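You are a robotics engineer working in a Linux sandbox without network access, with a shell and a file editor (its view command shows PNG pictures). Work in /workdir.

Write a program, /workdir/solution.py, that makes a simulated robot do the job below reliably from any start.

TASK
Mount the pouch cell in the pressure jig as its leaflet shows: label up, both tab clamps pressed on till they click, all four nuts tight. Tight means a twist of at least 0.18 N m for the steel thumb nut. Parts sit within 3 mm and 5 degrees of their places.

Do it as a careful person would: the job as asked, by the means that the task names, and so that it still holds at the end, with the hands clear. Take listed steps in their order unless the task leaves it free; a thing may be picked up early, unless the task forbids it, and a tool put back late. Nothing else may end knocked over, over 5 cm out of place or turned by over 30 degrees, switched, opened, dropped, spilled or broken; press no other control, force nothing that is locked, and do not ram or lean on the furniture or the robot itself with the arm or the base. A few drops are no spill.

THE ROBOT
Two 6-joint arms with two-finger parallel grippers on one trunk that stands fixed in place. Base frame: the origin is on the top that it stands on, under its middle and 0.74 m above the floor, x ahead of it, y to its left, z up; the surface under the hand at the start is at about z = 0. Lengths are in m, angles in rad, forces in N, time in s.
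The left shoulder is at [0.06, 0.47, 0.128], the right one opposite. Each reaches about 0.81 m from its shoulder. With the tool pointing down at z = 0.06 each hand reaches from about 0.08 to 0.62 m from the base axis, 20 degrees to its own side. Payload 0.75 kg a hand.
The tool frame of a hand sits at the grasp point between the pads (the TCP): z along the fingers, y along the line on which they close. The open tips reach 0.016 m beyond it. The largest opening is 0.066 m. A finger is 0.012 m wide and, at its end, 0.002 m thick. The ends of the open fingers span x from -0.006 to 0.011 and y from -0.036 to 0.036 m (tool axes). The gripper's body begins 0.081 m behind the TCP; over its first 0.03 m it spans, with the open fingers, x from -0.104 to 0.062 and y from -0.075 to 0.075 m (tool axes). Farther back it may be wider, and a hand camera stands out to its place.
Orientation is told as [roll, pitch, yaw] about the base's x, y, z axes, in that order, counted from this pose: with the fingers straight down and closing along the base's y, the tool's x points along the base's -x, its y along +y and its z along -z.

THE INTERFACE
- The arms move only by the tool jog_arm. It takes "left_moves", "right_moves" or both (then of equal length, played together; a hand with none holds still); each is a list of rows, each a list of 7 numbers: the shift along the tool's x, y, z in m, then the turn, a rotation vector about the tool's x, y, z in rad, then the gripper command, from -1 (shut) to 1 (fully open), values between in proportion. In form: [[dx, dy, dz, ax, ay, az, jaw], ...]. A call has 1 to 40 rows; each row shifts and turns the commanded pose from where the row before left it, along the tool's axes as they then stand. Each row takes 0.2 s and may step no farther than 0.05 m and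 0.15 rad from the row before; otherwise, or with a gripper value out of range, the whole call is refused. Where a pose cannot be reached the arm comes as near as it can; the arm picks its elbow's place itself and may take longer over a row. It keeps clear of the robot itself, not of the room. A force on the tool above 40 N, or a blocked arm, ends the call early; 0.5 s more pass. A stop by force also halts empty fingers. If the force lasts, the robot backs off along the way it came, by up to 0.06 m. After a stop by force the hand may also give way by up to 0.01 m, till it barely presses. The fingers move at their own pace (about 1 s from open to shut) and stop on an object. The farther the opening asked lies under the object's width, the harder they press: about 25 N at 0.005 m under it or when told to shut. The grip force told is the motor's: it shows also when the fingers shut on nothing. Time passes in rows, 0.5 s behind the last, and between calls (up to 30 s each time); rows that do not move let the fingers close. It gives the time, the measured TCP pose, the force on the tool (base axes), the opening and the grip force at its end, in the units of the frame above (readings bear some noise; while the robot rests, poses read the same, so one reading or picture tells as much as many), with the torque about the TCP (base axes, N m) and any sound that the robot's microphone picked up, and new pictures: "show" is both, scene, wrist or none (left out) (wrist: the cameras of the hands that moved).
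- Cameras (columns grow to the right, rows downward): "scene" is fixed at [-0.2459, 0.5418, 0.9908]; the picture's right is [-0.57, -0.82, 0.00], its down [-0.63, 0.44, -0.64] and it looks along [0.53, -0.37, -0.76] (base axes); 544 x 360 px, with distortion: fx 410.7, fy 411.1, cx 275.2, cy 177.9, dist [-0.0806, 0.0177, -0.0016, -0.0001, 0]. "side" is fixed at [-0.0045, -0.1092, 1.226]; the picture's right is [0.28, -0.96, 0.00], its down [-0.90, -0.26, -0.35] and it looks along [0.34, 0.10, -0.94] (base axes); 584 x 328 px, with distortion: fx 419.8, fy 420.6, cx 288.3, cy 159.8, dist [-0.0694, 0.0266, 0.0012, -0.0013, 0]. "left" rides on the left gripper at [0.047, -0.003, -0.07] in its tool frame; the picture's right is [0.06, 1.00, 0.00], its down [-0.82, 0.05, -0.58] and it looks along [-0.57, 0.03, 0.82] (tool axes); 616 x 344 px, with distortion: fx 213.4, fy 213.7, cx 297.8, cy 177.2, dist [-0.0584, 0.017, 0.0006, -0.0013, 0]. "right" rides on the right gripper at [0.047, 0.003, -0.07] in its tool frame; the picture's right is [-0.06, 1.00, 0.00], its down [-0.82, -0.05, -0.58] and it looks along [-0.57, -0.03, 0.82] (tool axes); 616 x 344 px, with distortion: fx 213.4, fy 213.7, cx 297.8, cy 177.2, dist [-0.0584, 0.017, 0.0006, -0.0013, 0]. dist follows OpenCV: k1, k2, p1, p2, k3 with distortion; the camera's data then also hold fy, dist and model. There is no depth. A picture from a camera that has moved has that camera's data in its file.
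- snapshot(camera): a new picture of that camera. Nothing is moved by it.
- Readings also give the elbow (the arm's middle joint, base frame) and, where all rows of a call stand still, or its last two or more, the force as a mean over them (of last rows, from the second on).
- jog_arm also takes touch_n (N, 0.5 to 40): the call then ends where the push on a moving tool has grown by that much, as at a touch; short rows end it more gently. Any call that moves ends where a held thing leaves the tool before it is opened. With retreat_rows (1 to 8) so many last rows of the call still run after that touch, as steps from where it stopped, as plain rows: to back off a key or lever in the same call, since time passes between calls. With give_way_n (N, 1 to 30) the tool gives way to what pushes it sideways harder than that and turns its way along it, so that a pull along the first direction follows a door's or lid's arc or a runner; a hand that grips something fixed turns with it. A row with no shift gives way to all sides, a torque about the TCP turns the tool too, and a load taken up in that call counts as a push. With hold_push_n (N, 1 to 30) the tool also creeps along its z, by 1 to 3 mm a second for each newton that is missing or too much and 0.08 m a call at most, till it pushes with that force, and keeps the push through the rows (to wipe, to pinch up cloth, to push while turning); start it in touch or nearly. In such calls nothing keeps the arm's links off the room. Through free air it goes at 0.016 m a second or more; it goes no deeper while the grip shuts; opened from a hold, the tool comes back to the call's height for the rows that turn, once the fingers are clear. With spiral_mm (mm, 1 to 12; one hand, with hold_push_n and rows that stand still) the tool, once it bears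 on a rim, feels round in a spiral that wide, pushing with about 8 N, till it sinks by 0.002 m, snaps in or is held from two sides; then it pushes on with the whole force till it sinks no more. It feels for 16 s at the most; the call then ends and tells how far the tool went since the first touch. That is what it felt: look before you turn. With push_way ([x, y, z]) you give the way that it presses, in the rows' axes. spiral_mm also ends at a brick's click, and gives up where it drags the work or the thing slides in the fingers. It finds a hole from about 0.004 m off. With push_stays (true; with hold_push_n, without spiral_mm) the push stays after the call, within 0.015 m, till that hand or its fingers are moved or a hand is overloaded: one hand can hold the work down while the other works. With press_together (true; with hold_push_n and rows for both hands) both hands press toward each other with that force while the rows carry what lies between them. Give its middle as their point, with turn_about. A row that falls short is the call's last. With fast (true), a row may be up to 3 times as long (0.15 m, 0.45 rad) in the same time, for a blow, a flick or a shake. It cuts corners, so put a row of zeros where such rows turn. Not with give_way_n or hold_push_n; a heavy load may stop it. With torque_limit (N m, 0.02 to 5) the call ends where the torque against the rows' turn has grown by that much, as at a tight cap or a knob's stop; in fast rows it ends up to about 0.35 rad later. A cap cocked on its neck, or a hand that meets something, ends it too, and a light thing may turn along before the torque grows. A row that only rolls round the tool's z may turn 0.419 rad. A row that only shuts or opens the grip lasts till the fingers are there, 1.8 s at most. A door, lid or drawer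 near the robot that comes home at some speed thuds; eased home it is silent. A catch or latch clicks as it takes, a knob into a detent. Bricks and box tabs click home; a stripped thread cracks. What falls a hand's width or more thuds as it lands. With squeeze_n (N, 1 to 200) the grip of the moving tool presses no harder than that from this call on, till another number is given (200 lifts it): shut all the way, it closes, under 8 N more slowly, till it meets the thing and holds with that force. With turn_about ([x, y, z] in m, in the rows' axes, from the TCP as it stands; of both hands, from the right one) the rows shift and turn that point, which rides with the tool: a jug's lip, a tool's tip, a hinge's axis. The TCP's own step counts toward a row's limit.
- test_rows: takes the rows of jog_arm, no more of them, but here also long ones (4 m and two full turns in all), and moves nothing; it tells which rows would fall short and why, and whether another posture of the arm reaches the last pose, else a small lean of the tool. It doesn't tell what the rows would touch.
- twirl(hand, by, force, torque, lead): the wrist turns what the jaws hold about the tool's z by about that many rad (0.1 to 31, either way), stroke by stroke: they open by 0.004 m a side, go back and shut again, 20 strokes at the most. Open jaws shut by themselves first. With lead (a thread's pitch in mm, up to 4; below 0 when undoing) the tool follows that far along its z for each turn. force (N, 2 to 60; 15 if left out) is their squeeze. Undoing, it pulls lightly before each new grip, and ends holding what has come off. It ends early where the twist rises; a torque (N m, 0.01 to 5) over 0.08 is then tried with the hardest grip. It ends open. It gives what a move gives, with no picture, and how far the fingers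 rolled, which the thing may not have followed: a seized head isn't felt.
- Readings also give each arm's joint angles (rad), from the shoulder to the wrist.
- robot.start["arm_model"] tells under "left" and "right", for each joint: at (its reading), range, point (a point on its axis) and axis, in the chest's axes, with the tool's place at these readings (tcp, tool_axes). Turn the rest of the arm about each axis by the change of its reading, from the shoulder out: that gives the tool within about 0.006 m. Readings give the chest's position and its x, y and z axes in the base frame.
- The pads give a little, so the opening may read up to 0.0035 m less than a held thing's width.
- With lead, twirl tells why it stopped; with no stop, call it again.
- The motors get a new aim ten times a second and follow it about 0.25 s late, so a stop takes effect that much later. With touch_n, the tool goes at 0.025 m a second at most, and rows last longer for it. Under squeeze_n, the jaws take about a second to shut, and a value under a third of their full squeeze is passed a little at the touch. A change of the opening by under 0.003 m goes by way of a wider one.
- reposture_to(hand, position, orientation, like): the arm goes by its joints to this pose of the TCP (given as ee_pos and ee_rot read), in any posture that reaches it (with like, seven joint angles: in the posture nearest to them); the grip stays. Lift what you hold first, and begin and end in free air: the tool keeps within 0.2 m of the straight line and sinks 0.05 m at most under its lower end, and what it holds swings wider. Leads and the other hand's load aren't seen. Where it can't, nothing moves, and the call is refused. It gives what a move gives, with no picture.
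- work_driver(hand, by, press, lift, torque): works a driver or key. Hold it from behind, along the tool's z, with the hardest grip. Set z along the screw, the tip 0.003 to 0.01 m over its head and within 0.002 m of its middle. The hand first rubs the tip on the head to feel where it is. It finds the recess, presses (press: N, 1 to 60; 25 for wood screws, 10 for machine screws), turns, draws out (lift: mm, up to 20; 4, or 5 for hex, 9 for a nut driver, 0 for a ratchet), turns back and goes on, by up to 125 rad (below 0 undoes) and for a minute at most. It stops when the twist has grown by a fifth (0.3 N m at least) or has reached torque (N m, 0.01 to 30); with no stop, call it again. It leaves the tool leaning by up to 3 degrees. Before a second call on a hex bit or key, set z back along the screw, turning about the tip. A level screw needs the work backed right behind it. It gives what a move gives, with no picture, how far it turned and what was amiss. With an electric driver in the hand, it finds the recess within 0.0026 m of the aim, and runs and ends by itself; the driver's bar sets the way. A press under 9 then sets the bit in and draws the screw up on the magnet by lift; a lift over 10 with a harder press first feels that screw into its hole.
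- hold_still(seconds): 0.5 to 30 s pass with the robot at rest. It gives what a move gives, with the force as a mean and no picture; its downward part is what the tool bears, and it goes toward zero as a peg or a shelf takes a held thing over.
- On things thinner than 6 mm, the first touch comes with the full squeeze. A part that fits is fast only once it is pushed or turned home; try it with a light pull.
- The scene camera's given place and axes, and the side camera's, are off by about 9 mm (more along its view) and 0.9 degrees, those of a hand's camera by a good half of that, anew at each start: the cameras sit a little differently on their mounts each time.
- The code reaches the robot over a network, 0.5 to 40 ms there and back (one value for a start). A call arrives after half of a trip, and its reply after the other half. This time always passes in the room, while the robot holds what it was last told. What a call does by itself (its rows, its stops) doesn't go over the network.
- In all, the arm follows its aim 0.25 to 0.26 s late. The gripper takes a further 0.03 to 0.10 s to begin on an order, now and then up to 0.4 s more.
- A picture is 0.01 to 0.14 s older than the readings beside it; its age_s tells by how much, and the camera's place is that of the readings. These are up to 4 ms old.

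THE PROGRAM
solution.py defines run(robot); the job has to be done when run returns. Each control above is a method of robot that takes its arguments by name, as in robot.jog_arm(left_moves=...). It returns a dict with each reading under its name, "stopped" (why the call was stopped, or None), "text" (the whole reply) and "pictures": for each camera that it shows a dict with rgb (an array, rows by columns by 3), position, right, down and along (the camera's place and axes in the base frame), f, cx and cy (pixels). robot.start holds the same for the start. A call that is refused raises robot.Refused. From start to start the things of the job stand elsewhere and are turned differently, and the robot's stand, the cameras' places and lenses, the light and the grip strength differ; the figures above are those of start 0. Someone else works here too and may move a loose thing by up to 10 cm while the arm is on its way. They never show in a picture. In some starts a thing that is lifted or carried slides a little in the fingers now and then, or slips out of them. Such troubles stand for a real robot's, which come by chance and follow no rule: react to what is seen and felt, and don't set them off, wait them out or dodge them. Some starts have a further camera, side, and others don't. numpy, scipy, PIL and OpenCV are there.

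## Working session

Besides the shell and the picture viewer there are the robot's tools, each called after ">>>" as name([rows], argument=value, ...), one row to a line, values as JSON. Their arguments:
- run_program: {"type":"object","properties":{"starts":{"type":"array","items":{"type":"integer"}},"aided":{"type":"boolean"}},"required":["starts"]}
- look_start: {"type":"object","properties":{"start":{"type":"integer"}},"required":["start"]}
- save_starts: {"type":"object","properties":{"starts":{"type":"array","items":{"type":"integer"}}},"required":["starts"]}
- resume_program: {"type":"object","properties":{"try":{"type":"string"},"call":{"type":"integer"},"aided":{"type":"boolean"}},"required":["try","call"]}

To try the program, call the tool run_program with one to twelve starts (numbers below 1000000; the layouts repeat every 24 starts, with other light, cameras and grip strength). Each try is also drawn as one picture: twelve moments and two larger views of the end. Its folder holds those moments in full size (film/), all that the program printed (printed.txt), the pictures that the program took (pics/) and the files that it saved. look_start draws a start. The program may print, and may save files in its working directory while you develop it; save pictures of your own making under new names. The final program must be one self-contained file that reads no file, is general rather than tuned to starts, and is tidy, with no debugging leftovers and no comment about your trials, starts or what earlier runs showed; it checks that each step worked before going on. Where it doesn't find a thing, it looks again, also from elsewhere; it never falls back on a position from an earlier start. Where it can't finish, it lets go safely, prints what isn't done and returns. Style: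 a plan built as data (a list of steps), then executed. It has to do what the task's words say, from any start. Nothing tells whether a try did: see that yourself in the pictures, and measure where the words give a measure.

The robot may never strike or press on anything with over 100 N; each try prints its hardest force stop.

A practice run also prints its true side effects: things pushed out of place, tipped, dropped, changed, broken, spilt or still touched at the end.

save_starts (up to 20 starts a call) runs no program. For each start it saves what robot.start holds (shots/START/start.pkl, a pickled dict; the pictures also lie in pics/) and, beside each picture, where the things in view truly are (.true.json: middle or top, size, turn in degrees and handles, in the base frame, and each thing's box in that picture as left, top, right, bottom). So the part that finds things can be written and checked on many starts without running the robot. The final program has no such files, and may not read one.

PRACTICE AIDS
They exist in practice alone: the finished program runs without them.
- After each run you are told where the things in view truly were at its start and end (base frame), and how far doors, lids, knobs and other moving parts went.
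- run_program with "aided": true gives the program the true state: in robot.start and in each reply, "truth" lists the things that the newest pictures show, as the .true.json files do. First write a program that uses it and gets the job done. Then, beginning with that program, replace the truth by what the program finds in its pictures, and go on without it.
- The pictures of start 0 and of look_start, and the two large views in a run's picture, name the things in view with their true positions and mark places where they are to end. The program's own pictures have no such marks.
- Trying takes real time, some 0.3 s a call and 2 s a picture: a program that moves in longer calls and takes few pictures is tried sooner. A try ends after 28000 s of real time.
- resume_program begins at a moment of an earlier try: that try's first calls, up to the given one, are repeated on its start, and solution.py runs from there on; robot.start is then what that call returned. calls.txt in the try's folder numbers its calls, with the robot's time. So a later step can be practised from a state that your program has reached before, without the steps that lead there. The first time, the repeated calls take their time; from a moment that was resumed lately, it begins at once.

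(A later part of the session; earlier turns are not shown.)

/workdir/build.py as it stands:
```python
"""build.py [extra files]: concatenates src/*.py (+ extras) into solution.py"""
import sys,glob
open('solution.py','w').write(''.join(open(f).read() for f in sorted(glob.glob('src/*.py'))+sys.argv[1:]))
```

```bash
cd /workdir && wc -l src/*.py dev/*.py build.py && cat src/10_geometry.py src/20_shapes.py src/25_parts.py
```

```text
   172 src/10_geometry.py
   169 src/20_shapes.py
   159 src/25_parts.py
   134 src/30_camera.py
   147 src/40_fit.py
   195 src/45_search.py
   141 src/50_plan.py
   119 src/60_arm.py
   208 src/70_job.py
    84 src/80_mount.py
    10 dev/a1.py
     7 dev/a2.py
    62 dev/a3.py
    33 dev/col.py
    31 dev/cov.py
    11 dev/crop.py
    30 dev/det.py
     8 dev/ed.py
    14 dev/env.py
    19 dev/g2.py
    16 dev/gauge.py
     3 dev/gl.py
    81 dev/lib0.py
    96 dev/load.py
    22 dev/m2.py
    14 dev/mat.py
    20 dev/pl.py
    12 dev/pl2.py
    28 dev/rec.py
    71 dev/sfm.py
    16 dev/sh.py
     6 dev/t.py
     9 dev/t1.py
    14 dev/t2.py
    12 dev/t3.py
    14 dev/t4.py
    14 dev/t5.py
    10 dev/t6.py
    24 dev/t7.py
    31 dev/t8.py
    12 dev/t9.py
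     7 dev/tx.py
    19 dev/x1.py
    11 dev/x2.py
    12 dev/x3.py
    17 dev/x4.py
    14 dev/x5.py
     3 build.py
  2361 total
import functools
import itertools
from dataclasses import dataclass, field

import cv2
import numpy as np
from scipy.spatial import cKDTree
from scipy.spatial.transform import Rotation

cv2.setNumThreads(1)

MM = 0.001
DEG = np.pi / 180
HAND = "left"
UP = np.array([0.0, 0.0, 1.0])


class Trouble(Exception):
    """An attempt did not work; the message says what was seen or felt."""


# ---------------------------------------------------------------- geometry

def rot(vector):
    return Rotation.from_rotvec(vector).as_matrix()


def rotvec(matrix):
    return Rotation.from_matrix(matrix).as_rotvec()


def about(axis, angle):
    """Rotation about the x (0), y (1) or z (2) axis."""
    i, j = (axis + 1) % 3, (axis + 2) % 3
    matrix = np.eye(3)
    matrix[i, i] = matrix[j, j] = np.cos(angle)
    matrix[j, i] = np.sin(angle)
    matrix[i, j] = -matrix[j, i]
    return matrix


def frame(position=(0, 0, 0), rotation=None):
    pose = np.eye(4)
    pose[:3, 3] = position
    if rotation is not None:
        pose[:3, :3] = rotation
    return pose


def turned(yaw):
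    return frame(rotation=about(2, yaw))


def inverse(pose):
    return frame(-pose[:3, :3].T @ pose[:3, 3], pose[:3, :3].T)


def carry(pose, points):
    return np.asarray(points) @ pose[:3, :3].T + pose[:3, 3]


def twist(vector):
    """Pose from a shift and a rotation vector."""
    return frame(vector[:3], rot(vector[3:]))


def untwist(pose):
    return np.r_[pose[:3, 3], rotvec(pose[:3, :3])]


def shifted(pose, offset):
    return frame(pose[:3, 3] + offset, pose[:3, :3])


def between(start, goal, share):
    """The pose a share of the way along the straight line from one pose to another."""
    return start @ twist(share * untwist(inverse(start) @ goal))


def length(vectors):
    return np.linalg.norm(vectors, axis=-1)


def unit(vectors):
    return vectors / np.maximum(length(vectors), 1e-12)[..., None]


def wrap(angle):
    return (angle + np.pi) % (2 * np.pi) - np.pi


def heading(pose):
    return np.arctan2(pose[1, 0], pose[0, 0])


def lean(pose):
    """Angle between a pose's z axis and the vertical, whichever way up."""
    return np.arccos(min(1.0, abs(pose[2, 2])))


def pointing_down(position, yaw, pitch=0.0, roll=0.0):
    """Tool pose whose camera faces `yaw`; a positive pitch swings the tips that way."""
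    return frame(position, about(2, yaw) @ about(0, roll) @ about(1, np.pi - pitch))


class Kinematics:
    """The arm as a waist, two links and a spherical wrist."""

    JOINTS = [0, 1, 3, 4, 5, 6]

    def __init__(self, start):
        model = start["arm_model"][HAND]
        points, axes, at, self.limits = (
            np.array(model[key])[self.JOINTS] for key in ("point", "axis", "at", "range"))
        self.sense = np.sign(axes[0, 2])
        self.shoulder = points[1] + start["chest position"]
        upper = about(2, -self.sense * at[0]) @ (points[2] - points[1])
        self.crank = np.arctan2(upper[0], upper[2]) - at[1]
        self.upper = length(upper)
        self.fore = length(points[4] - points[2])
        self.hand = length(model["tcp"] - points[4])

    def forward(self, q):
        waist = about(2, self.sense * q[0])
        fore = waist @ about(1, q[1] + q[2])
        tool = fore @ about(2, self.sense * q[3]) @ about(1, q[4]) @ about(2, self.sense * q[5])
        upper = waist @ about(1, q[1] + self.crank)
        reach = self.upper * upper[:, 2] + self.fore * fore[:, 2] + self.hand * tool[:, 2]
        return frame(self.shoulder + reach, tool)

    def solve(self, pose, margin=0.12):
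        """Joint angles for a tool pose, elbow up, or None if it is out of reach."""
        wrist = pose[:3, 3] - self.hand * pose[:3, 2] - self.shoulder
        cosine = (wrist @ wrist - self.upper ** 2 - self.fore ** 2) / (2 * self.upper * self.fore)
        if abs(cosine) > np.cos(0.2):
            return None
        bend = np.arccos(cosine)
        swing = np.arctan2(np.hypot(*wrist[:2]), wrist[2]) - np.arctan2(
            self.fore * np.sin(bend), self.upper + self.fore * cosine)
        waist = np.arctan2(wrist[1], wrist[0])
        rest = (about(2, waist) @ about(1, swing + bend)).T @ pose[:3, :3]
        q = np.array([self.sense * waist, swing - self.crank, bend + self.crank,
                      self.sense * np.arctan2(rest[1, 2], rest[0, 2]),
                      np.arccos(np.clip(rest[2, 2], -1, 1)),
                      self.sense * np.arctan2(rest[2, 1], -rest[2, 0])])
        inside = (q > self.limits[:, 0] + margin) & (q < self.limits[:, 1] - margin)
        return q if inside.all() and q[4] > 0.25 and abs(q[3]) < 1.6 else None

    def jacobian(self, q):
        pose = self.forward(q)
        columns = []
        for step in 1e-5 * np.eye(6):
            moved = self.forward(q + step)
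            spin = moved[:3, :3] @ pose[:3, :3].T
            columns.append([*(moved - pose)[:3, 3], spin[2, 1], spin[0, 2], spin[1, 0]])
        return np.array(columns).T / 1e-5

    def read(self, reply):
        """Joint angles from a reply, sharpened by its more finely given tool pose."""
        q = np.array(reply[HAND + "_joint angles"])[self.JOINTS]
        pose = self.forward(q)
        told = Rotation.from_euler("xyz", reply[HAND + "_ee_rot"]).as_matrix() @ about(1, np.pi)
        weight = np.array([5, 5, 5, 1, 1, 1])
        miss = weight * np.r_[reply[HAND + "_ee_pos"] - pose[:3, 3], rotvec(told @ pose[:3, :3].T)]
        slope = weight[:, None] * self.jacobian(q)
        return q + np.linalg.solve(slope.T @ slope + np.eye(6), slope.T @ miss)

    def bearing(self, position):
        return np.arctan2(position[1] - self.shoulder[1], position[0] - self.shoulder[0])

    def distance(self, position):
        return length((position - self.shoulder)[..., :2])


# ---------------------------------------------------------------- shapes

# Ranges of hue (degrees), saturation and brightness in a picture balanced on the blue mat.
ANY = (-999, 999)
MAT_RGB = np.array([73, 100, 131])
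COLOURS = {
    "red": ((-25, 8.5), (0.38, 9), (35, 999)),
    "orange": ((8.5, 19), (0.48, 9), (50, 999)),
    "copper": ((13, 31), (0.25, 9), (80, 999)),
    "amber": ((30, 44), (0.35, 9), (90, 999)),
    "brass": ((22, 62), (0.25, 9), (20, 999)),
    "yellow": ((41, 53), (0.5, 9), (50, 999)),
    "mat": ((205, 216.5), (0.3, 0.55), (60, 999)),
    "blue": ((217, 240), (0.36, 9), (15, 999)),
    "black": (ANY, ANY, (-99, 68)),
    "hole": (ANY, ANY, (-99, 72)),
    "steel": (ANY, (-9, 0.32), (40, 999)),
    "metal": (ANY, (-9, 0.22), (62, 999)),
    "mirror": (ANY, ANY, ANY),
    "white": (ANY, (-9, 0.3), (135, 999)),
}


def likeness(hsv, ranges):
    """How well colours fall into a colour's ranges, from 0 to 1."""
    ranges = np.float32(ranges)
    inside = np.minimum(hsv - ranges[..., 0], ranges[..., 1] - hsv) / np.float32([5, 0.14, 40])
    return np.clip(0.5 + np.minimum(np.minimum(inside[..., 0], inside[..., 1]), inside[..., 2]), 0, 1)


@dataclass
class Piece:
    """A convex solid or a flat mark, sampled along its edges and over its faces."""
    colour: str
    planes: np.ndarray      # bounding planes; none for a flat mark
    points: np.ndarray      # points on the edges
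    tangents: np.ndarray    # the edge's direction at each point
    flanks: np.ndarray      # the normals of the two faces that meet there
    radii: np.ndarray       # not zero for a point of a cylinder's axis that stands for its side
    spots: np.ndarray       # points on the faces


def fractions(size, step):
    count = max(1, int(size / step + 0.63))
    return ((np.arange(count) + 0.5) / count)[:, None]


def face_spots(a, b, c, d):
    step = np.clip(np.sqrt(length(b - a) * length(d - a)) / 5, 2 * MM, 8 * MM)
    along, across = fractions(length(b - a), step), fractions(length(d - a), step)[:, None]
    return ((a + along * (b - a)) * (1 - across) + (d + along * (c - d)) * across).reshape(-1, 3)


def face_planes(bottom, top):
    corners = np.vstack([bottom, bottom[:1], top[:1]])
    normals = np.vstack([unit(np.cross(np.roll(bottom, -1, 0) - bottom, top - bottom)), -UP, UP])
    return np.c_[normals, -(normals * corners).sum(1)]


def rectangle(x, y, z):
    (x0, x1), (y0, y1) = sorted(x), sorted(y)
    return MM * np.array([[x0, y0, z], [x1, y0, z], [x1, y1, z], [x0, y1, z]])


def block(colour, x, y, z, top=None):
    """A box from its ranges in mm; `top` gives other x and y ranges at the upper end."""
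    bottom, top = rectangle(x, y, z[0]), rectangle(*(top or (x, y)), z[1])
    lines, flanks, faces, planes = list(zip(top, np.roll(top, -1, 0))), [(UP, -UP)] * 4, [top], np.zeros((0, 4))
    if z[1] > z[0]:
        planes = face_planes(bottom, top)
        sides = planes[:4, :3]
        lines += [*zip(bottom, np.roll(bottom, -1, 0)), *zip(bottom, top)]
        flanks = [*zip(sides, [UP] * 4), *zip(sides, [-UP] * 4), *zip(sides, np.roll(sides, 1, 0))]
        faces += [bottom, *zip(bottom, np.roll(bottom, -1, 0), np.roll(top, -1, 0), top)]
    runs = [a + fractions(length(b - a), 2 * MM + length(b - a) / 60) * (b - a) for a, b in lines]
    counts = [len(run) for run in runs]
    return Piece(colour, planes, np.vstack(runs), np.repeat([unit(b - a) for a, b in lines], counts, axis=0),
                 np.repeat(flanks, counts, axis=0), np.zeros(sum(counts)),
                 np.vstack([face_spots(*face) for face in faces]))


def spokes(count):
    angles = np.arange(count) * 2 * np.pi / count
    return np.c_[np.cos(angles), np.sin(angles), np.zeros(count)]


def barrel(colour, centre, radius, z):
    """An upright cylinder from its middle, radius and range of height in mm."""
    rim = spokes(4 * int(3.1 + radius / 2.5))
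    bottom, top, radius = MM * np.r_[centre, z[0]], MM * np.r_[centre, z[1]], MM * radius
    lid = radius * (0.3 * spokes(4) if colour == "hole" else np.vstack([0.5 * spokes(5), 0.75 * rim[::2]]))
    if z[1] == z[0]:
        return Piece(colour, np.zeros((0, 4)), top + radius * rim, np.cross(UP, rim),
                     np.array([(UP, -UP)] * len(rim)), np.zeros(len(rim)), top + lid)
    axis = bottom + fractions(length(top - bottom), 3 * MM) * (top - bottom)
    ring = radius * spokes(12)
    return Piece(colour, face_planes(bottom + ring, top + ring),
                 np.vstack([bottom + radius * rim, top + radius * rim, axis, axis]),
                 np.vstack([np.cross(UP, rim)] * 2 + [UP] * 2 * len(axis)),
                 np.array([(side, end) for end in (-UP, UP) for side in rim] + [(UP, -UP)] * 2 * len(axis)),
                 np.repeat([0, radius, -radius], [2 * len(rim), len(axis), len(axis)]),
                 np.vstack([bottom + lid, top + lid, (axis[::2, None] + ring).reshape(-1, 3)]))


def patch(colour, x, y, z):
    return block(colour, x, y, (z, z))


def disc(colour, centre, radius, z):
    return barrel(colour, centre, radius, (z, z))


def span(middle, half):
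    return middle - half, middle + half


class Shape:
    """Pieces joined to one rigid thing."""

    def __init__(self, *pieces):
        self.pieces = pieces
        for name in ("planes", "points", "tangents", "flanks", "radii"):
            setattr(self, name, np.concatenate([getattr(piece, name) for piece in pieces]))
        counts = [len(piece.points) for piece in pieces]
        self.middles = np.repeat([piece.points.mean(0) for piece in pieces], counts, axis=0)
        self.paints = np.repeat(np.float32([COLOURS[piece.colour] for piece in pieces]), counts, axis=0)
        self.firsts = np.cumsum([0] + [len(piece.planes) for piece in pieces if len(piece.planes)])[:-1]
        spots = [piece.spots[~painted_over(piece.spots, pieces[i + 1:])] for i, piece in enumerate(pieces)]
        colours = np.repeat([piece.colour for piece in pieces], [len(group) for group in spots])
        self.spots, self.colours = np.vstack(spots)[colours != "mirror"], colours[colours != "mirror"]
        self.skin = np.vstack([self.points[self.radii == 0], *spots])
        self.middle = pieces[0].points.mean(0)
        self.size = length(self.skin).max()

    def heights(self, points):
        return (points @ self.planes[:, :3].T + self.planes[:, 3]).astype(np.float32)

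    def distance(self, points):
        """About how far points lie outside the shape."""
        return np.maximum.reduceat(self.heights(points), self.firsts, axis=1).min(1)

    def hides(self, points, eye):
        """Whether the shape stands between each point and the eye."""
        here, there = self.heights(points) + np.float32(0.1 * MM), self.heights(eye)
        crossing = here / (here - there + np.float32(1e-12))
        enters = np.where(here > 0, np.where(there > 0, np.float32(2), crossing), 0)
        leaves = np.where((here <= 0) & (there > 0), crossing, 1)
        return (np.maximum.reduceat(enters, self.firsts, axis=1)
                < np.minimum.reduceat(leaves, self.firsts, axis=1)).any(1)

    def outline(self, eye):
        """The edge points, with those of cylinders where the eye sees their sides."""
        toward = (eye - self.points) * [1, 1, 0]
        sine = np.clip(np.abs(self.radii) / np.maximum(length(toward), 1e-6), 0, 1)[:, None]
        toward = unit(toward)
        return (self.points + np.abs(self.radii)[:, None] * sine * toward
                + self.radii[:, None] * np.sqrt(1 - sine ** 2) * toward[:, [1, 0, 2]] * [-1, 1, 0])


def painted_over(spots, later_pieces):
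    """Which spots lie under one of the flat marks among the later pieces."""
    covered = np.zeros(len(spots), bool)
    for piece in later_pieces:
        if not len(piece.planes):
            low, high = piece.points.min(0) - 0.6 * MM, piece.points.max(0) + 0.6 * MM
            covered |= ((spots > low) & (spots < high)).all(1)
    return covered


@functools.cache
def fingers(opening_mm):
    """Both fingers in the tool frame."""
    pieces = []
    for side in (-1, 1):
        tip, root = (side * (opening_mm / 2 + np.array(y)) for y in ((0, 1.2), (4.8, 25)))
        pieces += [block("black", (-20, 19.3), root, (-38, 15.5), top=((-1, 9), tip)),
                   block("black", (-26, 21), root, (-49, -38), top=((-20, 19.3), root)),
                   block("black", (-26, 27), root, (-80, -52))]
    return Shape(*pieces)


@functools.cache
def hand(opening_mm):
    """The fingers with their rail, the camera, the bracket opposite it and the motor."""
    hulls = [block("black", span(0, 25), side * (opening_mm / 2 + np.array([3, 25])), (-48, 15.5),
                   top=((-2, 9.5), side * (opening_mm / 2 + np.array([0, 1.5])))) for side in (-1, 1)]
    return Shape(*hulls, *fingers(opening_mm).pieces[2::3], block("black", span(0, 29), span(0, 75), (-111, -78)),
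                 block("black", (28, 63), span(0, 12), (-111, -64)),
                 block("black", (-108, -28), span(0, 23), (-115, -84), top=((-83, -28), span(0, 23))),
                 block("black", (-110, 45), span(0, 40), (-150, -111)), barrel("black", (0, 0), 45, (-240, -150)))


POSTS = [(-50, -30), (50, 30), (50, -30), (-50, 30)]
POST_HEIGHT = 83
MAT_TOP = 6 * MM
MAT_HALF = np.array([165, 290]) * MM
PINCH_DEPTH = 11.5 * MM
WORK_AREA = (0.0, -0.18), (0.68, 0.56)


def robot_shape(shoulder):
    """The foot of the arm and the camera pole."""
    return Shape(barrel("black", shoulder[:2] / MM, 100, (0, 10)), barrel("black", shoulder[:2] / MM, 58, (0, 180)),
                 barrel("black", (0, 0), 52, (0, 40)), barrel("black", (0, 0), 36, (0, 250)))


def mat_shape():
    return Shape(block("mat", span(0, 164.6), span(0, 289.6), (0, 6)),
                 *[block("black", span(100, 20), span(y, 16), (6, 16)) for y in (235, -220)],
                 *[barrel("steel", (-125, y), 3, (6, 21)) for y in (-110, -160, -210, -260)])


def jig_shape():
    pieces = [block("metal", span(0, 64.8), (-89.8, 44.8), (-12.5, 0)),
              block("metal", span(0, 12), (31, 39), (0, 22)), block("metal", span(0, 6), (-39, -31), (0, 22))]
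    for x, y in POSTS:
        pieces += [barrel("steel", (x, y), 3.85, (0, POST_HEIGHT - 0.4)),
                   block("metal", np.sign(x) * np.array([26, 33]), np.sign(y) * np.array([17.5, 26.5]), (0, 22))]
    for side, colour in ((1, "red"), (-1, "black")):
        pieces += [block(colour, span(16 * side, 8.85), (-69.2, -50.5), (0, 11)),
                   block(colour, span(16 * side, 8.85), (-81, -69.2), (0, 14)),
                   block("brass", span(16 * side, 7.1), (-68.3, -50.8), (11, 12.2)),
                   patch(colour, span(44 * side, 5.4), span(-70, 1.1), 0)]
    return Shape(*pieces)


def cell_shape():
    pieces = [block("metal", span(0, 24.8), span(0, 29.7), (0.8, 9.5)),
              patch("white", span(0, 22), (-10, 26), 10), patch("amber", span(0, 22), (-26, -10), 10)]
    for side, colour in ((1, "metal"), (-1, "copper")):
        pieces += [patch(colour, span(16 * side, 4.4), (-66, -36), 4.7),
                   patch("amber", span(16 * side, 5.4), (-36, -30.5), 5)]
    return Shape(*pieces)


def plate_shape(colour, knob, height):
    return Shape(block(colour, span(0, 61.9), span(0, 41.9), (0.3, 8)), barrel(knob, (0, 0), 11, (8, height - 0.4)),
                 *[disc("hole", post, 4.55, 8) for post in POSTS])


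def clamp_shape(colour):
    marks = [patch("white", span(0, 4.2), span(-2.8, 0.9), 18)]
    if colour == "red":
        marks.append(patch("white", span(0, 0.9), span(-2.8, 4.2), 18))
    return Shape(block(colour, span(0, 9.1), span(0, 13), (0.5, 17.5)),
                 block("brass", span(0, 5), (-8, -5), (-9, 0.5)), *marks)


def spring_shape():
    return Shape(barrel("blue", (0, 0), 7.8, (0.3, 29.7)), *[disc("hole", (0, 0), 4.5, z) for z in (0, 30)])


def nut_shape():
    return Shape(barrel("mirror", (0, 0), 13.9, (0.3, 13.7)),
                 *[disc(colour, (0, 0), radius, z) for colour, radius in (("metal", 13.8), ("hole", 4.1))
                   for z in (0, 14)])


@dataclass
class Pinch:
    """Where the fingers close on a part, in mm."""
    point: tuple
    axis: int               # the part's axis along which they close; None for any way across something round
    width: float
    ahead: float = 3.5      # where the point comes on the tool's x axis


@dataclass(eq=False)
class Kind:
    name: str
    count: int
    shape: Shape
    period: float               # the turn about its z axis after which it is the same again; 0 if round
    pinches: tuple = ()
    ways: tuple = ((0, 0),)     # the ways it can lie, the handiest first, as (axis, degrees) from upright
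    foot: float = 0.0           # how far its lowest edge is above what it stands on

    @functools.cache
    def lying(self, axis, degrees):
        """Its pose when it lies tipped so on the origin."""
        tipped = about(axis, degrees * DEG)
        skin = self.shape.skin @ tipped.T
        return frame([*-(skin.min(0) + skin.max(0))[:2] / 2, self.foot - skin[:, 2].min()], tipped)

    def rests(self):
        """Poses on the origin for each way to lie and to be turned."""
        for axis, degrees in self.ways:
            pose = self.lying(axis, degrees)
            period = 2 * np.pi if degrees else self.period
            count = int(period * length(carry(pose, self.shape.skin)[:, :2]).max() / (8 * MM)) + 1
            for yaw in np.arange(count) * period / count:
                yield turned(yaw) @ pose

    def righted(self, pose):
        """The same pose; for a round kind, told with its z axis upward and its x axis level."""
        if self.period:
            return pose
        axis = pose[:3, 2] * (1 if pose[2, 2] > 0 else -1)
        level = unit(np.cross(axis + 1e-9, UP))
        return (frame(carry(pose, self.shape.middle), np.c_[level, np.cross(axis, level), axis])
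                @ frame(-self.shape.middle))

    def spins(self):
        """The turns about its z axis that leave it the same."""
        return [turned(yaw) for yaw in np.arange(0, 6.28, self.period or 15 * DEG)]


CLAMP_PINCHES = (Pinch((0, -3, 10), 0, 18.5), Pinch((0, 3, 10), 0, 18.5), Pinch((0, 0, 10), 1, 26.5),
                 Pinch((0, 5, 9), 2, 18))
CLAMP_WAYS = ((0, -25), (0, 90), (0, -90), (1, 90), (1, -90), (0, 180))
FLAT_PINCHES = (Pinch((0, 0, 6), 0, 50, ahead=1.3), Pinch((0, 0, 5.5), 1, 60))
KNOB_PINCHES = (Pinch((0, 0, 15), None, 22),)
MAT = Kind("kit mat", 1, mat_shape(), 2 * np.pi)
JIG = Kind("jig base", 1, jig_shape(), 2 * np.pi, foot=3.5 * MM)
TOP_PLATE = Kind("top plate", 1, plate_shape("black", "yellow", 30), np.pi, KNOB_PINCHES)
PRESSURE_PLATE = Kind("pressure plate", 1, plate_shape("metal", "metal", 27), np.pi, KNOB_PINCHES)
CELL = Kind("pouch cell", 1, cell_shape(), 2 * np.pi, FLAT_PINCHES)
PAD = Kind("silicone pad", 2, Shape(block("orange", span(0, 24.9), span(0, 29.9), (0.4, 7.7))), np.pi,
           FLAT_PINCHES)
RED_CLAMP = Kind("red tab clamp", 1, clamp_shape("red"), 2 * np.pi, CLAMP_PINCHES, CLAMP_WAYS)
BLACK_CLAMP = Kind("black tab clamp", 1, clamp_shape("black"), 2 * np.pi, CLAMP_PINCHES, CLAMP_WAYS)
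SPRING = Kind("spring", 4, spring_shape(), 0, (Pinch((0, 0, 15), None, 16), Pinch((0, 0, 15), 2, 30)),
              ((0, 0), (0, 90)))
NUT = Kind("thumb nut", 4, nut_shape(), 0, (Pinch((0, 0, 7), None, 28, ahead=0), Pinch((0, 0, 7), 2, 14)),
           ((0, 0), (0, 30), (0, 90)))
KINDS = [JIG, TOP_PLATE, PRESSURE_PLATE, CELL, PAD, RED_CLAMP, SPRING, BLACK_CLAMP, NUT]
```

```bash
cd /workdir && cat src/60_arm.py src/70_job.py
```

```text
# ---------------------------------------------------------------- moving the arm

class Arm:
    """Drives the soft, sticking joints to true tool poses."""

    STICKING = 0.001 * np.array([1.7, 9.5, 7.0, 2.0, 3.5, 2.0])
    SAG = 0.001 * np.array([0.0, 11.0, 6.0, 0.0, 1.0, 0.0])

    def __init__(self, robot):
        self.robot = robot
        self.rig = Rig(robot.start)
        self.jaws = WIDEST
        self.aim = None             # the joint angles last commanded
        self.bias = np.zeros(6)     # by how much the tool has lately had to be aimed off, as shift and turn
        self.note(robot.start)

    def note(self, reply):
        self.reply = reply
        self.q = self.rig.kinematics.read(reply)
        self.opening = reply[HAND + "_opening"]

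    def resync(self):
        """Makes the commanded pose, from which the rows count, a known one."""
        self.aim = self.q
        try:
            self.note(self.robot.reposture_to(hand=HAND, position=self.reply[HAND + "_ee_pos"],
                                              orientation=self.reply[HAND + "_ee_rot"],
                                              like=self.reply[HAND + "_joint angles"]))
        except self.robot.Refused as refusal:
            raise Trouble(f"the arm refused to move: {refusal}") from None

    @property
    def tool(self):
        return self.rig.tool(self.q)

    def joints(self, pose):
        q = self.rig.joints(pose, 0.04)
        if q is None:
            raise Trouble("the arm does not reach the pose it needs")
        return q

    def aim_for(self, q, change=0.0):
        """The command that brings the joints to q when they move by that change, or keeps them there."""
        slope = self.rig.kinematics.jacobian(q)
        off = np.linalg.solve(slope.T @ slope + 1e-3 * np.eye(6), slope.T @ self.bias)
        return q + off - self.SAG + self.STICKING * np.clip(change / 0.002, -1, 1)

    def play(self, aims, **options):
        """One row for each set of commanded joint angles."""
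        poses = [self.rig.kinematics.forward(q) for q in [self.aim, *aims]]
        jaw = float(np.clip(2 * self.jaws / WIDEST - 1, -1, 1))
        rows = [[*untwist(inverse(a) @ b).tolist(), jaw] for a, b in zip(poses, poses[1:])]
        self.note(self.robot.jog_arm(**{HAND + "_moves": rows}, **options))
        self.aim = self.q if "now the measured" in self.reply["text"] else aims[-1]
        if self.reply["stopped"] or "out of reach" in self.reply["text"]:
            self.aim = self.q
            log(self.reply['text'][-400:]) #DBG
            raise Trouble("the arm did not get through: " + (self.reply["stopped"] or "out of reach"))

    def look(self):
        return View(self.rig, {**self.reply, "pictures": self.robot.snapshot(camera=HAND)["pictures"]})

    def swing(self, *poses, step=0.04, turn=0.36):
        """Moves quickly through poses in free air, by the joints."""
        way = [self.q]
        for pose in poses:
            start, goal = way[-1], self.joints(pose)
            tools = [self.rig.tool(q) for q in np.linspace(start, goal, 9)]
            hops = np.array([untwist(inverse(a) @ b) for a, b in zip(tools, tools[1:])])
            count = int(8 * max(length(hops[:, :3]).max() / step, length(hops[:, 3:]).max() / turn)) + 1
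            way += list(np.linspace(start, goal, count + 1)[1:])
        self.follow(way, fast=True)

    def follow(self, way, **options):
        """Leads the joints along a way, then takes the lead back so that they do not creep on."""
        aims = [self.aim_for(b, 3 * (b - a)) for a, b in zip(way, way[1:])]
        aims += [aims[-1], self.aim_for(way[-1])]
        for i in range(0, len(aims), 40):
            self.play(aims[i:i + 40], **options)

    def line(self, start, goal, step):
        move = untwist(inverse(start) @ goal)
        count = int(max(length(move[:3]) / step, length(move[3:]) / 0.08)) + 1
        return [self.joints(between(start, goal, (i + 1) / count)) for i in range(count)]

    def push(self, goal, step=4 * MM):
        """Moves along a straight line on which something may be touched."""
        self.follow([self.q, *self.line(self.tool, goal, step)])

    def glide(self, *goals, step=8 * MM):
        """Moves along straight lines through free air, and learns from the outcome how to aim."""
        poses = [self.tool, *goals]
        self.follow([self.q] + [q for a, b in zip(poses, goals) for q in self.line(a, b, step)])
        GL.append((len(goals),self.miss(goals[-1]),self.bias.copy(),self.q,self.reply['t'])) #DBG
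        self.bias += np.r_[0.7 * (goals[-1] - self.tool)[:3, 3], 0.2 * rotvec(goals[-1][:3, :3] @ self.tool[:3, :3].T)]
        self.bias = np.clip(self.bias, -0.015, 0.015)

    def miss(self, goal, point=(0, 0, PINCH_DEPTH)):
        """How far a point that rides with the tool is from where the goal would put it."""
        return carry(self.tool, point) - carry(goal, point)

    def settle(self, goal, within, points=((0, 0, PINCH_DEPTH),)):
        """Comes down on a pose again and again until the points are true to it sideways."""
        for _ in range(7):
            if length(self.miss(goal, points) * [1, 1, 0.4]).max() < within:
                break
            self.glide(shifted(goal, 5 * MM * UP), shifted(goal, 5 * MM * UP), goal, step=4 * MM)
        log('   settle',_,self.miss(goal,points).mean(0)/MM,'bias',self.bias*1e3) #DBG

    def open(self, opening, **options):
        """Brings the fingers to an opening, or onto what is between them."""
        self.jaws = opening
        for _ in range(4):
            before = self.opening
            self.play([self.aim] * 3, **options)
            if abs(self.opening - opening) < 0.7 * MM or (abs(self.opening - before) < 0.3 * MM and _):
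                break


# ---------------------------------------------------------------- looking, taking and carrying

# Poses from which the table is surveyed: bearing and reach from the shoulder, height, turn, pitch and roll.
SURVEY = [(-0.4, 0.48, 0.16, 0.7, -0.3, 0), (-0.3, 0.36, 0.15, 0.7, -0.45, 0), (0.0, 0.36, 0.15, -0.7, -0.45, 0),
          (-0.5, 0.45, 0.18, -1.3, -0.1, 0.25), (-0.75, 0.42, 0.2, -2.2, -0.1, 0), (-1.1, 0.2, 0.15, 0, -0.45, 0),
          (-1.45, 0.33, 0.22, -0.3, -0.35, 0), (-1.3, 0.44, 0.16, -0.3, -0.45, 0), (-1.25, 0.5, 0.15, -0.4, -0.3, 0),
          (-1.2, 0.55, 0.18, -0.7, 0.15, 0), (-1.0, 0.55, 0.2, -0.7, 0.25, 0), (-0.8, 0.6, 0.15, 0, 0.3, 0),
          (-0.8, 0.55, 0.18, 0, 0.15, 0), (-1.0, 0.5, 0.18, 1.2, -0.1, -0.25), (-0.7, 0.42, 0.2, 2.7, -0.1, 0),
          (-0.75, 0.34, 0.17, 1.2, -0.2, 0.3), (-0.6, 0.2, 0.17, 0.4, -0.4, 0), (-0.8, 0.36, 0.3, 0, -0.15, 0)]


class Handler:
    """Finds, takes and carries parts."""

    def __init__(self, robot):
        self.arm = Arm(robot)
        self.rig = self.arm.rig
        self.bench = None
        self.held = None        # the body between the fingers
        self.grip = None

    def tour(self, nudge=0.0):
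        """Pictures of the whole work area; a nudge takes them from other places."""
        views = []
        for bearing, reach, height, turn, pitch, roll in SURVEY:
            place = self.rig.kinematics.shoulder * [1, 1, 0] + about(2, bearing) @ [reach - abs(nudge) / 15, 0, height]
            self.arm.swing(pointing_down(place, bearing + turn + nudge, pitch, roll))
            views.append(self.arm.look())
        return views

    def get_bearings(self):
        """Learns the errors of the arm and its camera, and where all things lie."""
        self.arm.resync()
        views = self.tour()
        self.rig.balance(views)
        matches = match_features(views)
        if calibrate(self.rig, views, matches) < 150:
            raise Trouble("the pictures of the table do not fit together")
        self.bench = Bench(level_on_mat(self.rig, views), self.rig.kinematics.shoulder)
        self.bench.search(JIG, Evidence(views, *WORK_AREA), views)
        for jig in self.bench.loose(JIG):
            calibrate(self.rig, views, matches, (JIG.shape, fit(JIG.shape, jig.pose, views, [], doubt_of(2, 2, 2, 2))))
        self.bench = Bench(level_on_mat(self.rig, views), self.rig.kinematics.shoulder)
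        self.take_stock(views)

    def take_stock(self, views):
        """Forgets the loose parts that are no longer where they were, and searches for all missing ones."""
        for body in [body for kind in KINDS[1:] for body in self.bench.loose(kind)]:
            if self.bench.shown(body, best_views(views, body.skin, 4)) < Bench.CONVINCING:
                self.bench.bodies.remove(body)
        evidence = Evidence(views, *WORK_AREA)
        for kind in KINDS:
            self.bench.search(kind, evidence, views)
            log(kind.name,[(b.middle[:2]/MM,round(b.score,2).__float__()) for b in self.bench.loose(kind)]) #DBG

    def raised(self, pose, height):
        """Poses that lead straight up to a height, drawn in where the reach ends."""
        poses = []
        for z in np.linspace(pose[2, 3], height, int(max(0, height - pose[2, 3]) / 0.03 + 1.9))[1:]:
            pose = shifted(pose, (z - pose[2, 3]) * UP)
            inward = 5 * MM * unit((self.rig.kinematics.shoulder - pose[:3, 3]) * [1, 1, 0])
            pose = next((drawn for n in range(12) if self.rig.joints(drawn := shifted(pose, n * inward)) is not None),
                        pose)
            poses.append(pose)
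        return poses

    def travel(self, goal):
        """Goes to a pose by the lowest way that leaves room round the hand and its load."""
        planner = Planner(self.rig, self.bench, self.held)
        start, gape = self.arm.tool, max(self.arm.opening, self.arm.jaws)
        load = self.held and inverse(self.grip.hold)
        needed = min(15 * MM, *(planner.passage(pose, gape, load) - 3 * MM for pose in (start, goal)))
        for height in (0.0, 0.08, 0.12, 0.16, 0.2):
            up, down = [start, *self.raised(start, height)], [goal, *self.raised(goal, height)][::-1]
            across = np.linspace(self.arm.joints(up[-1]), self.arm.joints(down[0]), 25)
            if all(planner.passage(self.rig.tool(q), gape, load) > needed for q in across):
                break
        corners = [*up[1:], *up[1:][-1:], *down[:-1][:1], *down]
        self.arm.swing(*corners, step=0.031 if self.held else 0.04)

    def look_round(self, body):
        """Three close pictures of a body from different sides."""
        planner, kinematics = Planner(self.rig, self.bench, body), self.rig.kinematics
        self.arm.jaws = WIDEST
        choices = []
        for pitch, distance, middle in itertools.product(np.arange(0, 60, 5) * DEG, (0.08, 0.11, 0.14), (0, -1, 1)):
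            over = pointing_down(body.middle, kinematics.bearing(body.middle), pitch) @ frame((0, 0, -distance))
            poses = [over @ turned(middle + turn * (1.9 - 0.7 * abs(middle))) for turn in (-1, 0, 1)]
            if all(self.rig.joints(pose) is not None for pose in poses):
                choices.append((pitch + 8 * distance + 0.3 * abs(middle), poses))
        for _, poses in sorted(choices, key=first):
            if all(planner.room(pose, WIDEST) > 12 * MM for pose in poses):
                break
        else:
            raise Trouble(f"the {body.kind.name} cannot be looked at closely")
        views = []
        for pose in sorted(poses, key=lambda pose: -self.arm.q[5] * self.rig.joints(pose)[5]):
            self.travel(pose)
            views.append(self.arm.look())
        return views

    def inspect(self, body):
        """Finds a loose body anew in close pictures; gives None if it is not there."""
        views = self.look_round(body)
        self.bench.bodies.remove(body)
        evidence = Evidence(views, body.middle[:2] - 0.05, body.middle[:2] + 0.05)
        free = length(evidence.places - body.middle[:2]) < 0.03
        found = max((self.bench.examine(body.kind, poses, views)
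                     for poses in [[body.pose], *evidence.proposals(body.kind, free, 1)]), key=lambda each: each.score)
        log(' inspect',body.kind.name,found.middle/MM,'moved',(found.middle-body.middle)/MM,'lean %.0f score %.2f'%(lean(found.pose)/DEG,found.score));SHOW(views,found) #DBG
        if found.score < Bench.CONVINCING:
            return None
        found.views = views
        self.bench.bodies.append(found)
        return found

    def find(self, kind):
        """A loose part of a kind, freshly seen; the table is surveyed again while none is."""
        for nudge in (None, 0.0, 0.2, -0.2):
            if nudge is not None:
                self.clear_off()
                self.take_stock(self.tour(nudge))
            for body in sorted(self.bench.loose(kind), key=lambda each: -each.score):
                if body := self.inspect(body):
                    return body
        raise Trouble(f"no loose {kind.name} is in sight")

    def clear_off(self):
        """Draws the empty hand up above everything."""
        if poses := self.raised(self.arm.tool, 0.17):
            self.arm.swing(*poses)
        self.arm.jaws = WIDEST

    def confirm(self, body):
        """Looks whether a body is still in its place, and sharpens its pose."""
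        view = self.arm.look()
        blockers = self.bench.near(body.middle, 0.06, body)
        pose = fit(body.kind.shape, body.pose, [view], blockers, doubt_of(2, 0.3, 0.5, 3))
        score = agreement(body.kind.shape, pose, [view], blockers)
        log('  confirm',(pose-body.pose)[:3,3]/MM,'%.2f'%score) #DBG
        body.pose = pose
        SHOW([view],body) #DBG
        if score < 0.5 * body.score:
            raise Trouble(f"the {body.kind.name} is no longer where it was")

    def take(self, body, grip):
        """Closes the fingers on a body and lifts it."""
        arm = self.arm
        arm.jaws = grip.gape
        self.travel(shifted(body.pose @ grip.hold, LIFT * UP))
        if abs(arm.opening - grip.gape) > 1.5 * MM:
            arm.open(grip.gape)
        self.confirm(body)
        arm.glide(shifted(body.pose @ grip.hold, 0.6 * LIFT * UP))
        arm.glide(shifted(body.pose @ grip.hold, 4 * MM * UP))
        self.confirm(body)
        arm.settle(body.pose @ grip.hold, 0.7 * MM)
        arm.open(grip.width - 6 * MM)
        grip.hold = inverse(body.pose) @ arm.tool
        self.held, self.grip = body, grip
        log('  closed %.1f %.1fN'%(arm.opening/MM,arm.reply['left_gripper_force'])) #DBG
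        arm.glide(shifted(arm.tool, 0.9 * LIFT * UP))
        self.check_hold(arm.look())

    def check_hold(self, view):
        """Measures how the held part sits in the fingers."""
        body, grip = self.held, self.grip
        if not -4.5 * MM < self.arm.opening - grip.width < 2.5 * MM:
            raise Trouble(f"the fingers do not hold the {body.kind.name} as they should")
        body.pose = fit(body.kind.shape, view.tool @ inverse(grip.hold), [view], [], doubt_of(2, 1, 4, 4), (8, 4, 2, 2))
        score = agreement(body.kind.shape, body.pose, [view], [])
        d=untwist(grip.hold@inverse(view.tool)@body.pose);log('  hold',d[:3]/MM,d[3:]/DEG,'%.2f'%score,'open %.1f'%(self.arm.opening/MM));SHOW([view],body) #DBG
        grip.hold = inverse(body.pose) @ view.tool

    def let_go(self, slack=5 * MM, rise=LIFT):
        """Opens the fingers a little and draws them off upward."""
        self.held.pose = self.arm.tool @ inverse(self.grip.hold)
        self.arm.open(self.grip.width + slack)
        self.held = None
        self.arm.glide(shifted(self.arm.tool, rise * UP))

    def set_down(self):
        """Puts the held part on the free place that its grip was chosen for."""
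        body, grip = self.held, self.grip
        self.travel(shifted(grip.end @ grip.hold, LIFT * UP))
        self.check_hold(self.arm.look())
        self.arm.glide(shifted(grip.end @ grip.hold, 5 * MM * UP))
        self.arm.push(grip.end @ grip.hold)
        self.let_go(12 * MM)

    def fetch(self, kind, seat):
        """Gets a part into the fingers, square for its seat; awkward ones are first set down handily."""
        body = self.find(kind)
        for _ in range(4):
            planner = Planner(self.rig, self.bench, body)
            direct = planner.choose([(seat @ spin, 0) for spin in kind.spins()], True)
            detour = None if direct and direct.cost < 6 else planner.choose(planner.stopovers(), False)
            log(' plan',direct and round(direct.cost,1),detour and round(detour.cost,1)) #DBG
            if direct and (not detour or direct.cost < detour.cost + 4):
                return self.take(body, direct)
            if not detour:
                break
            self.take(body, detour)
            self.set_down()
            body = self.inspect(body) or self.find(kind)
        raise Trouble(f"there is no way to grip the {kind.name}")
```

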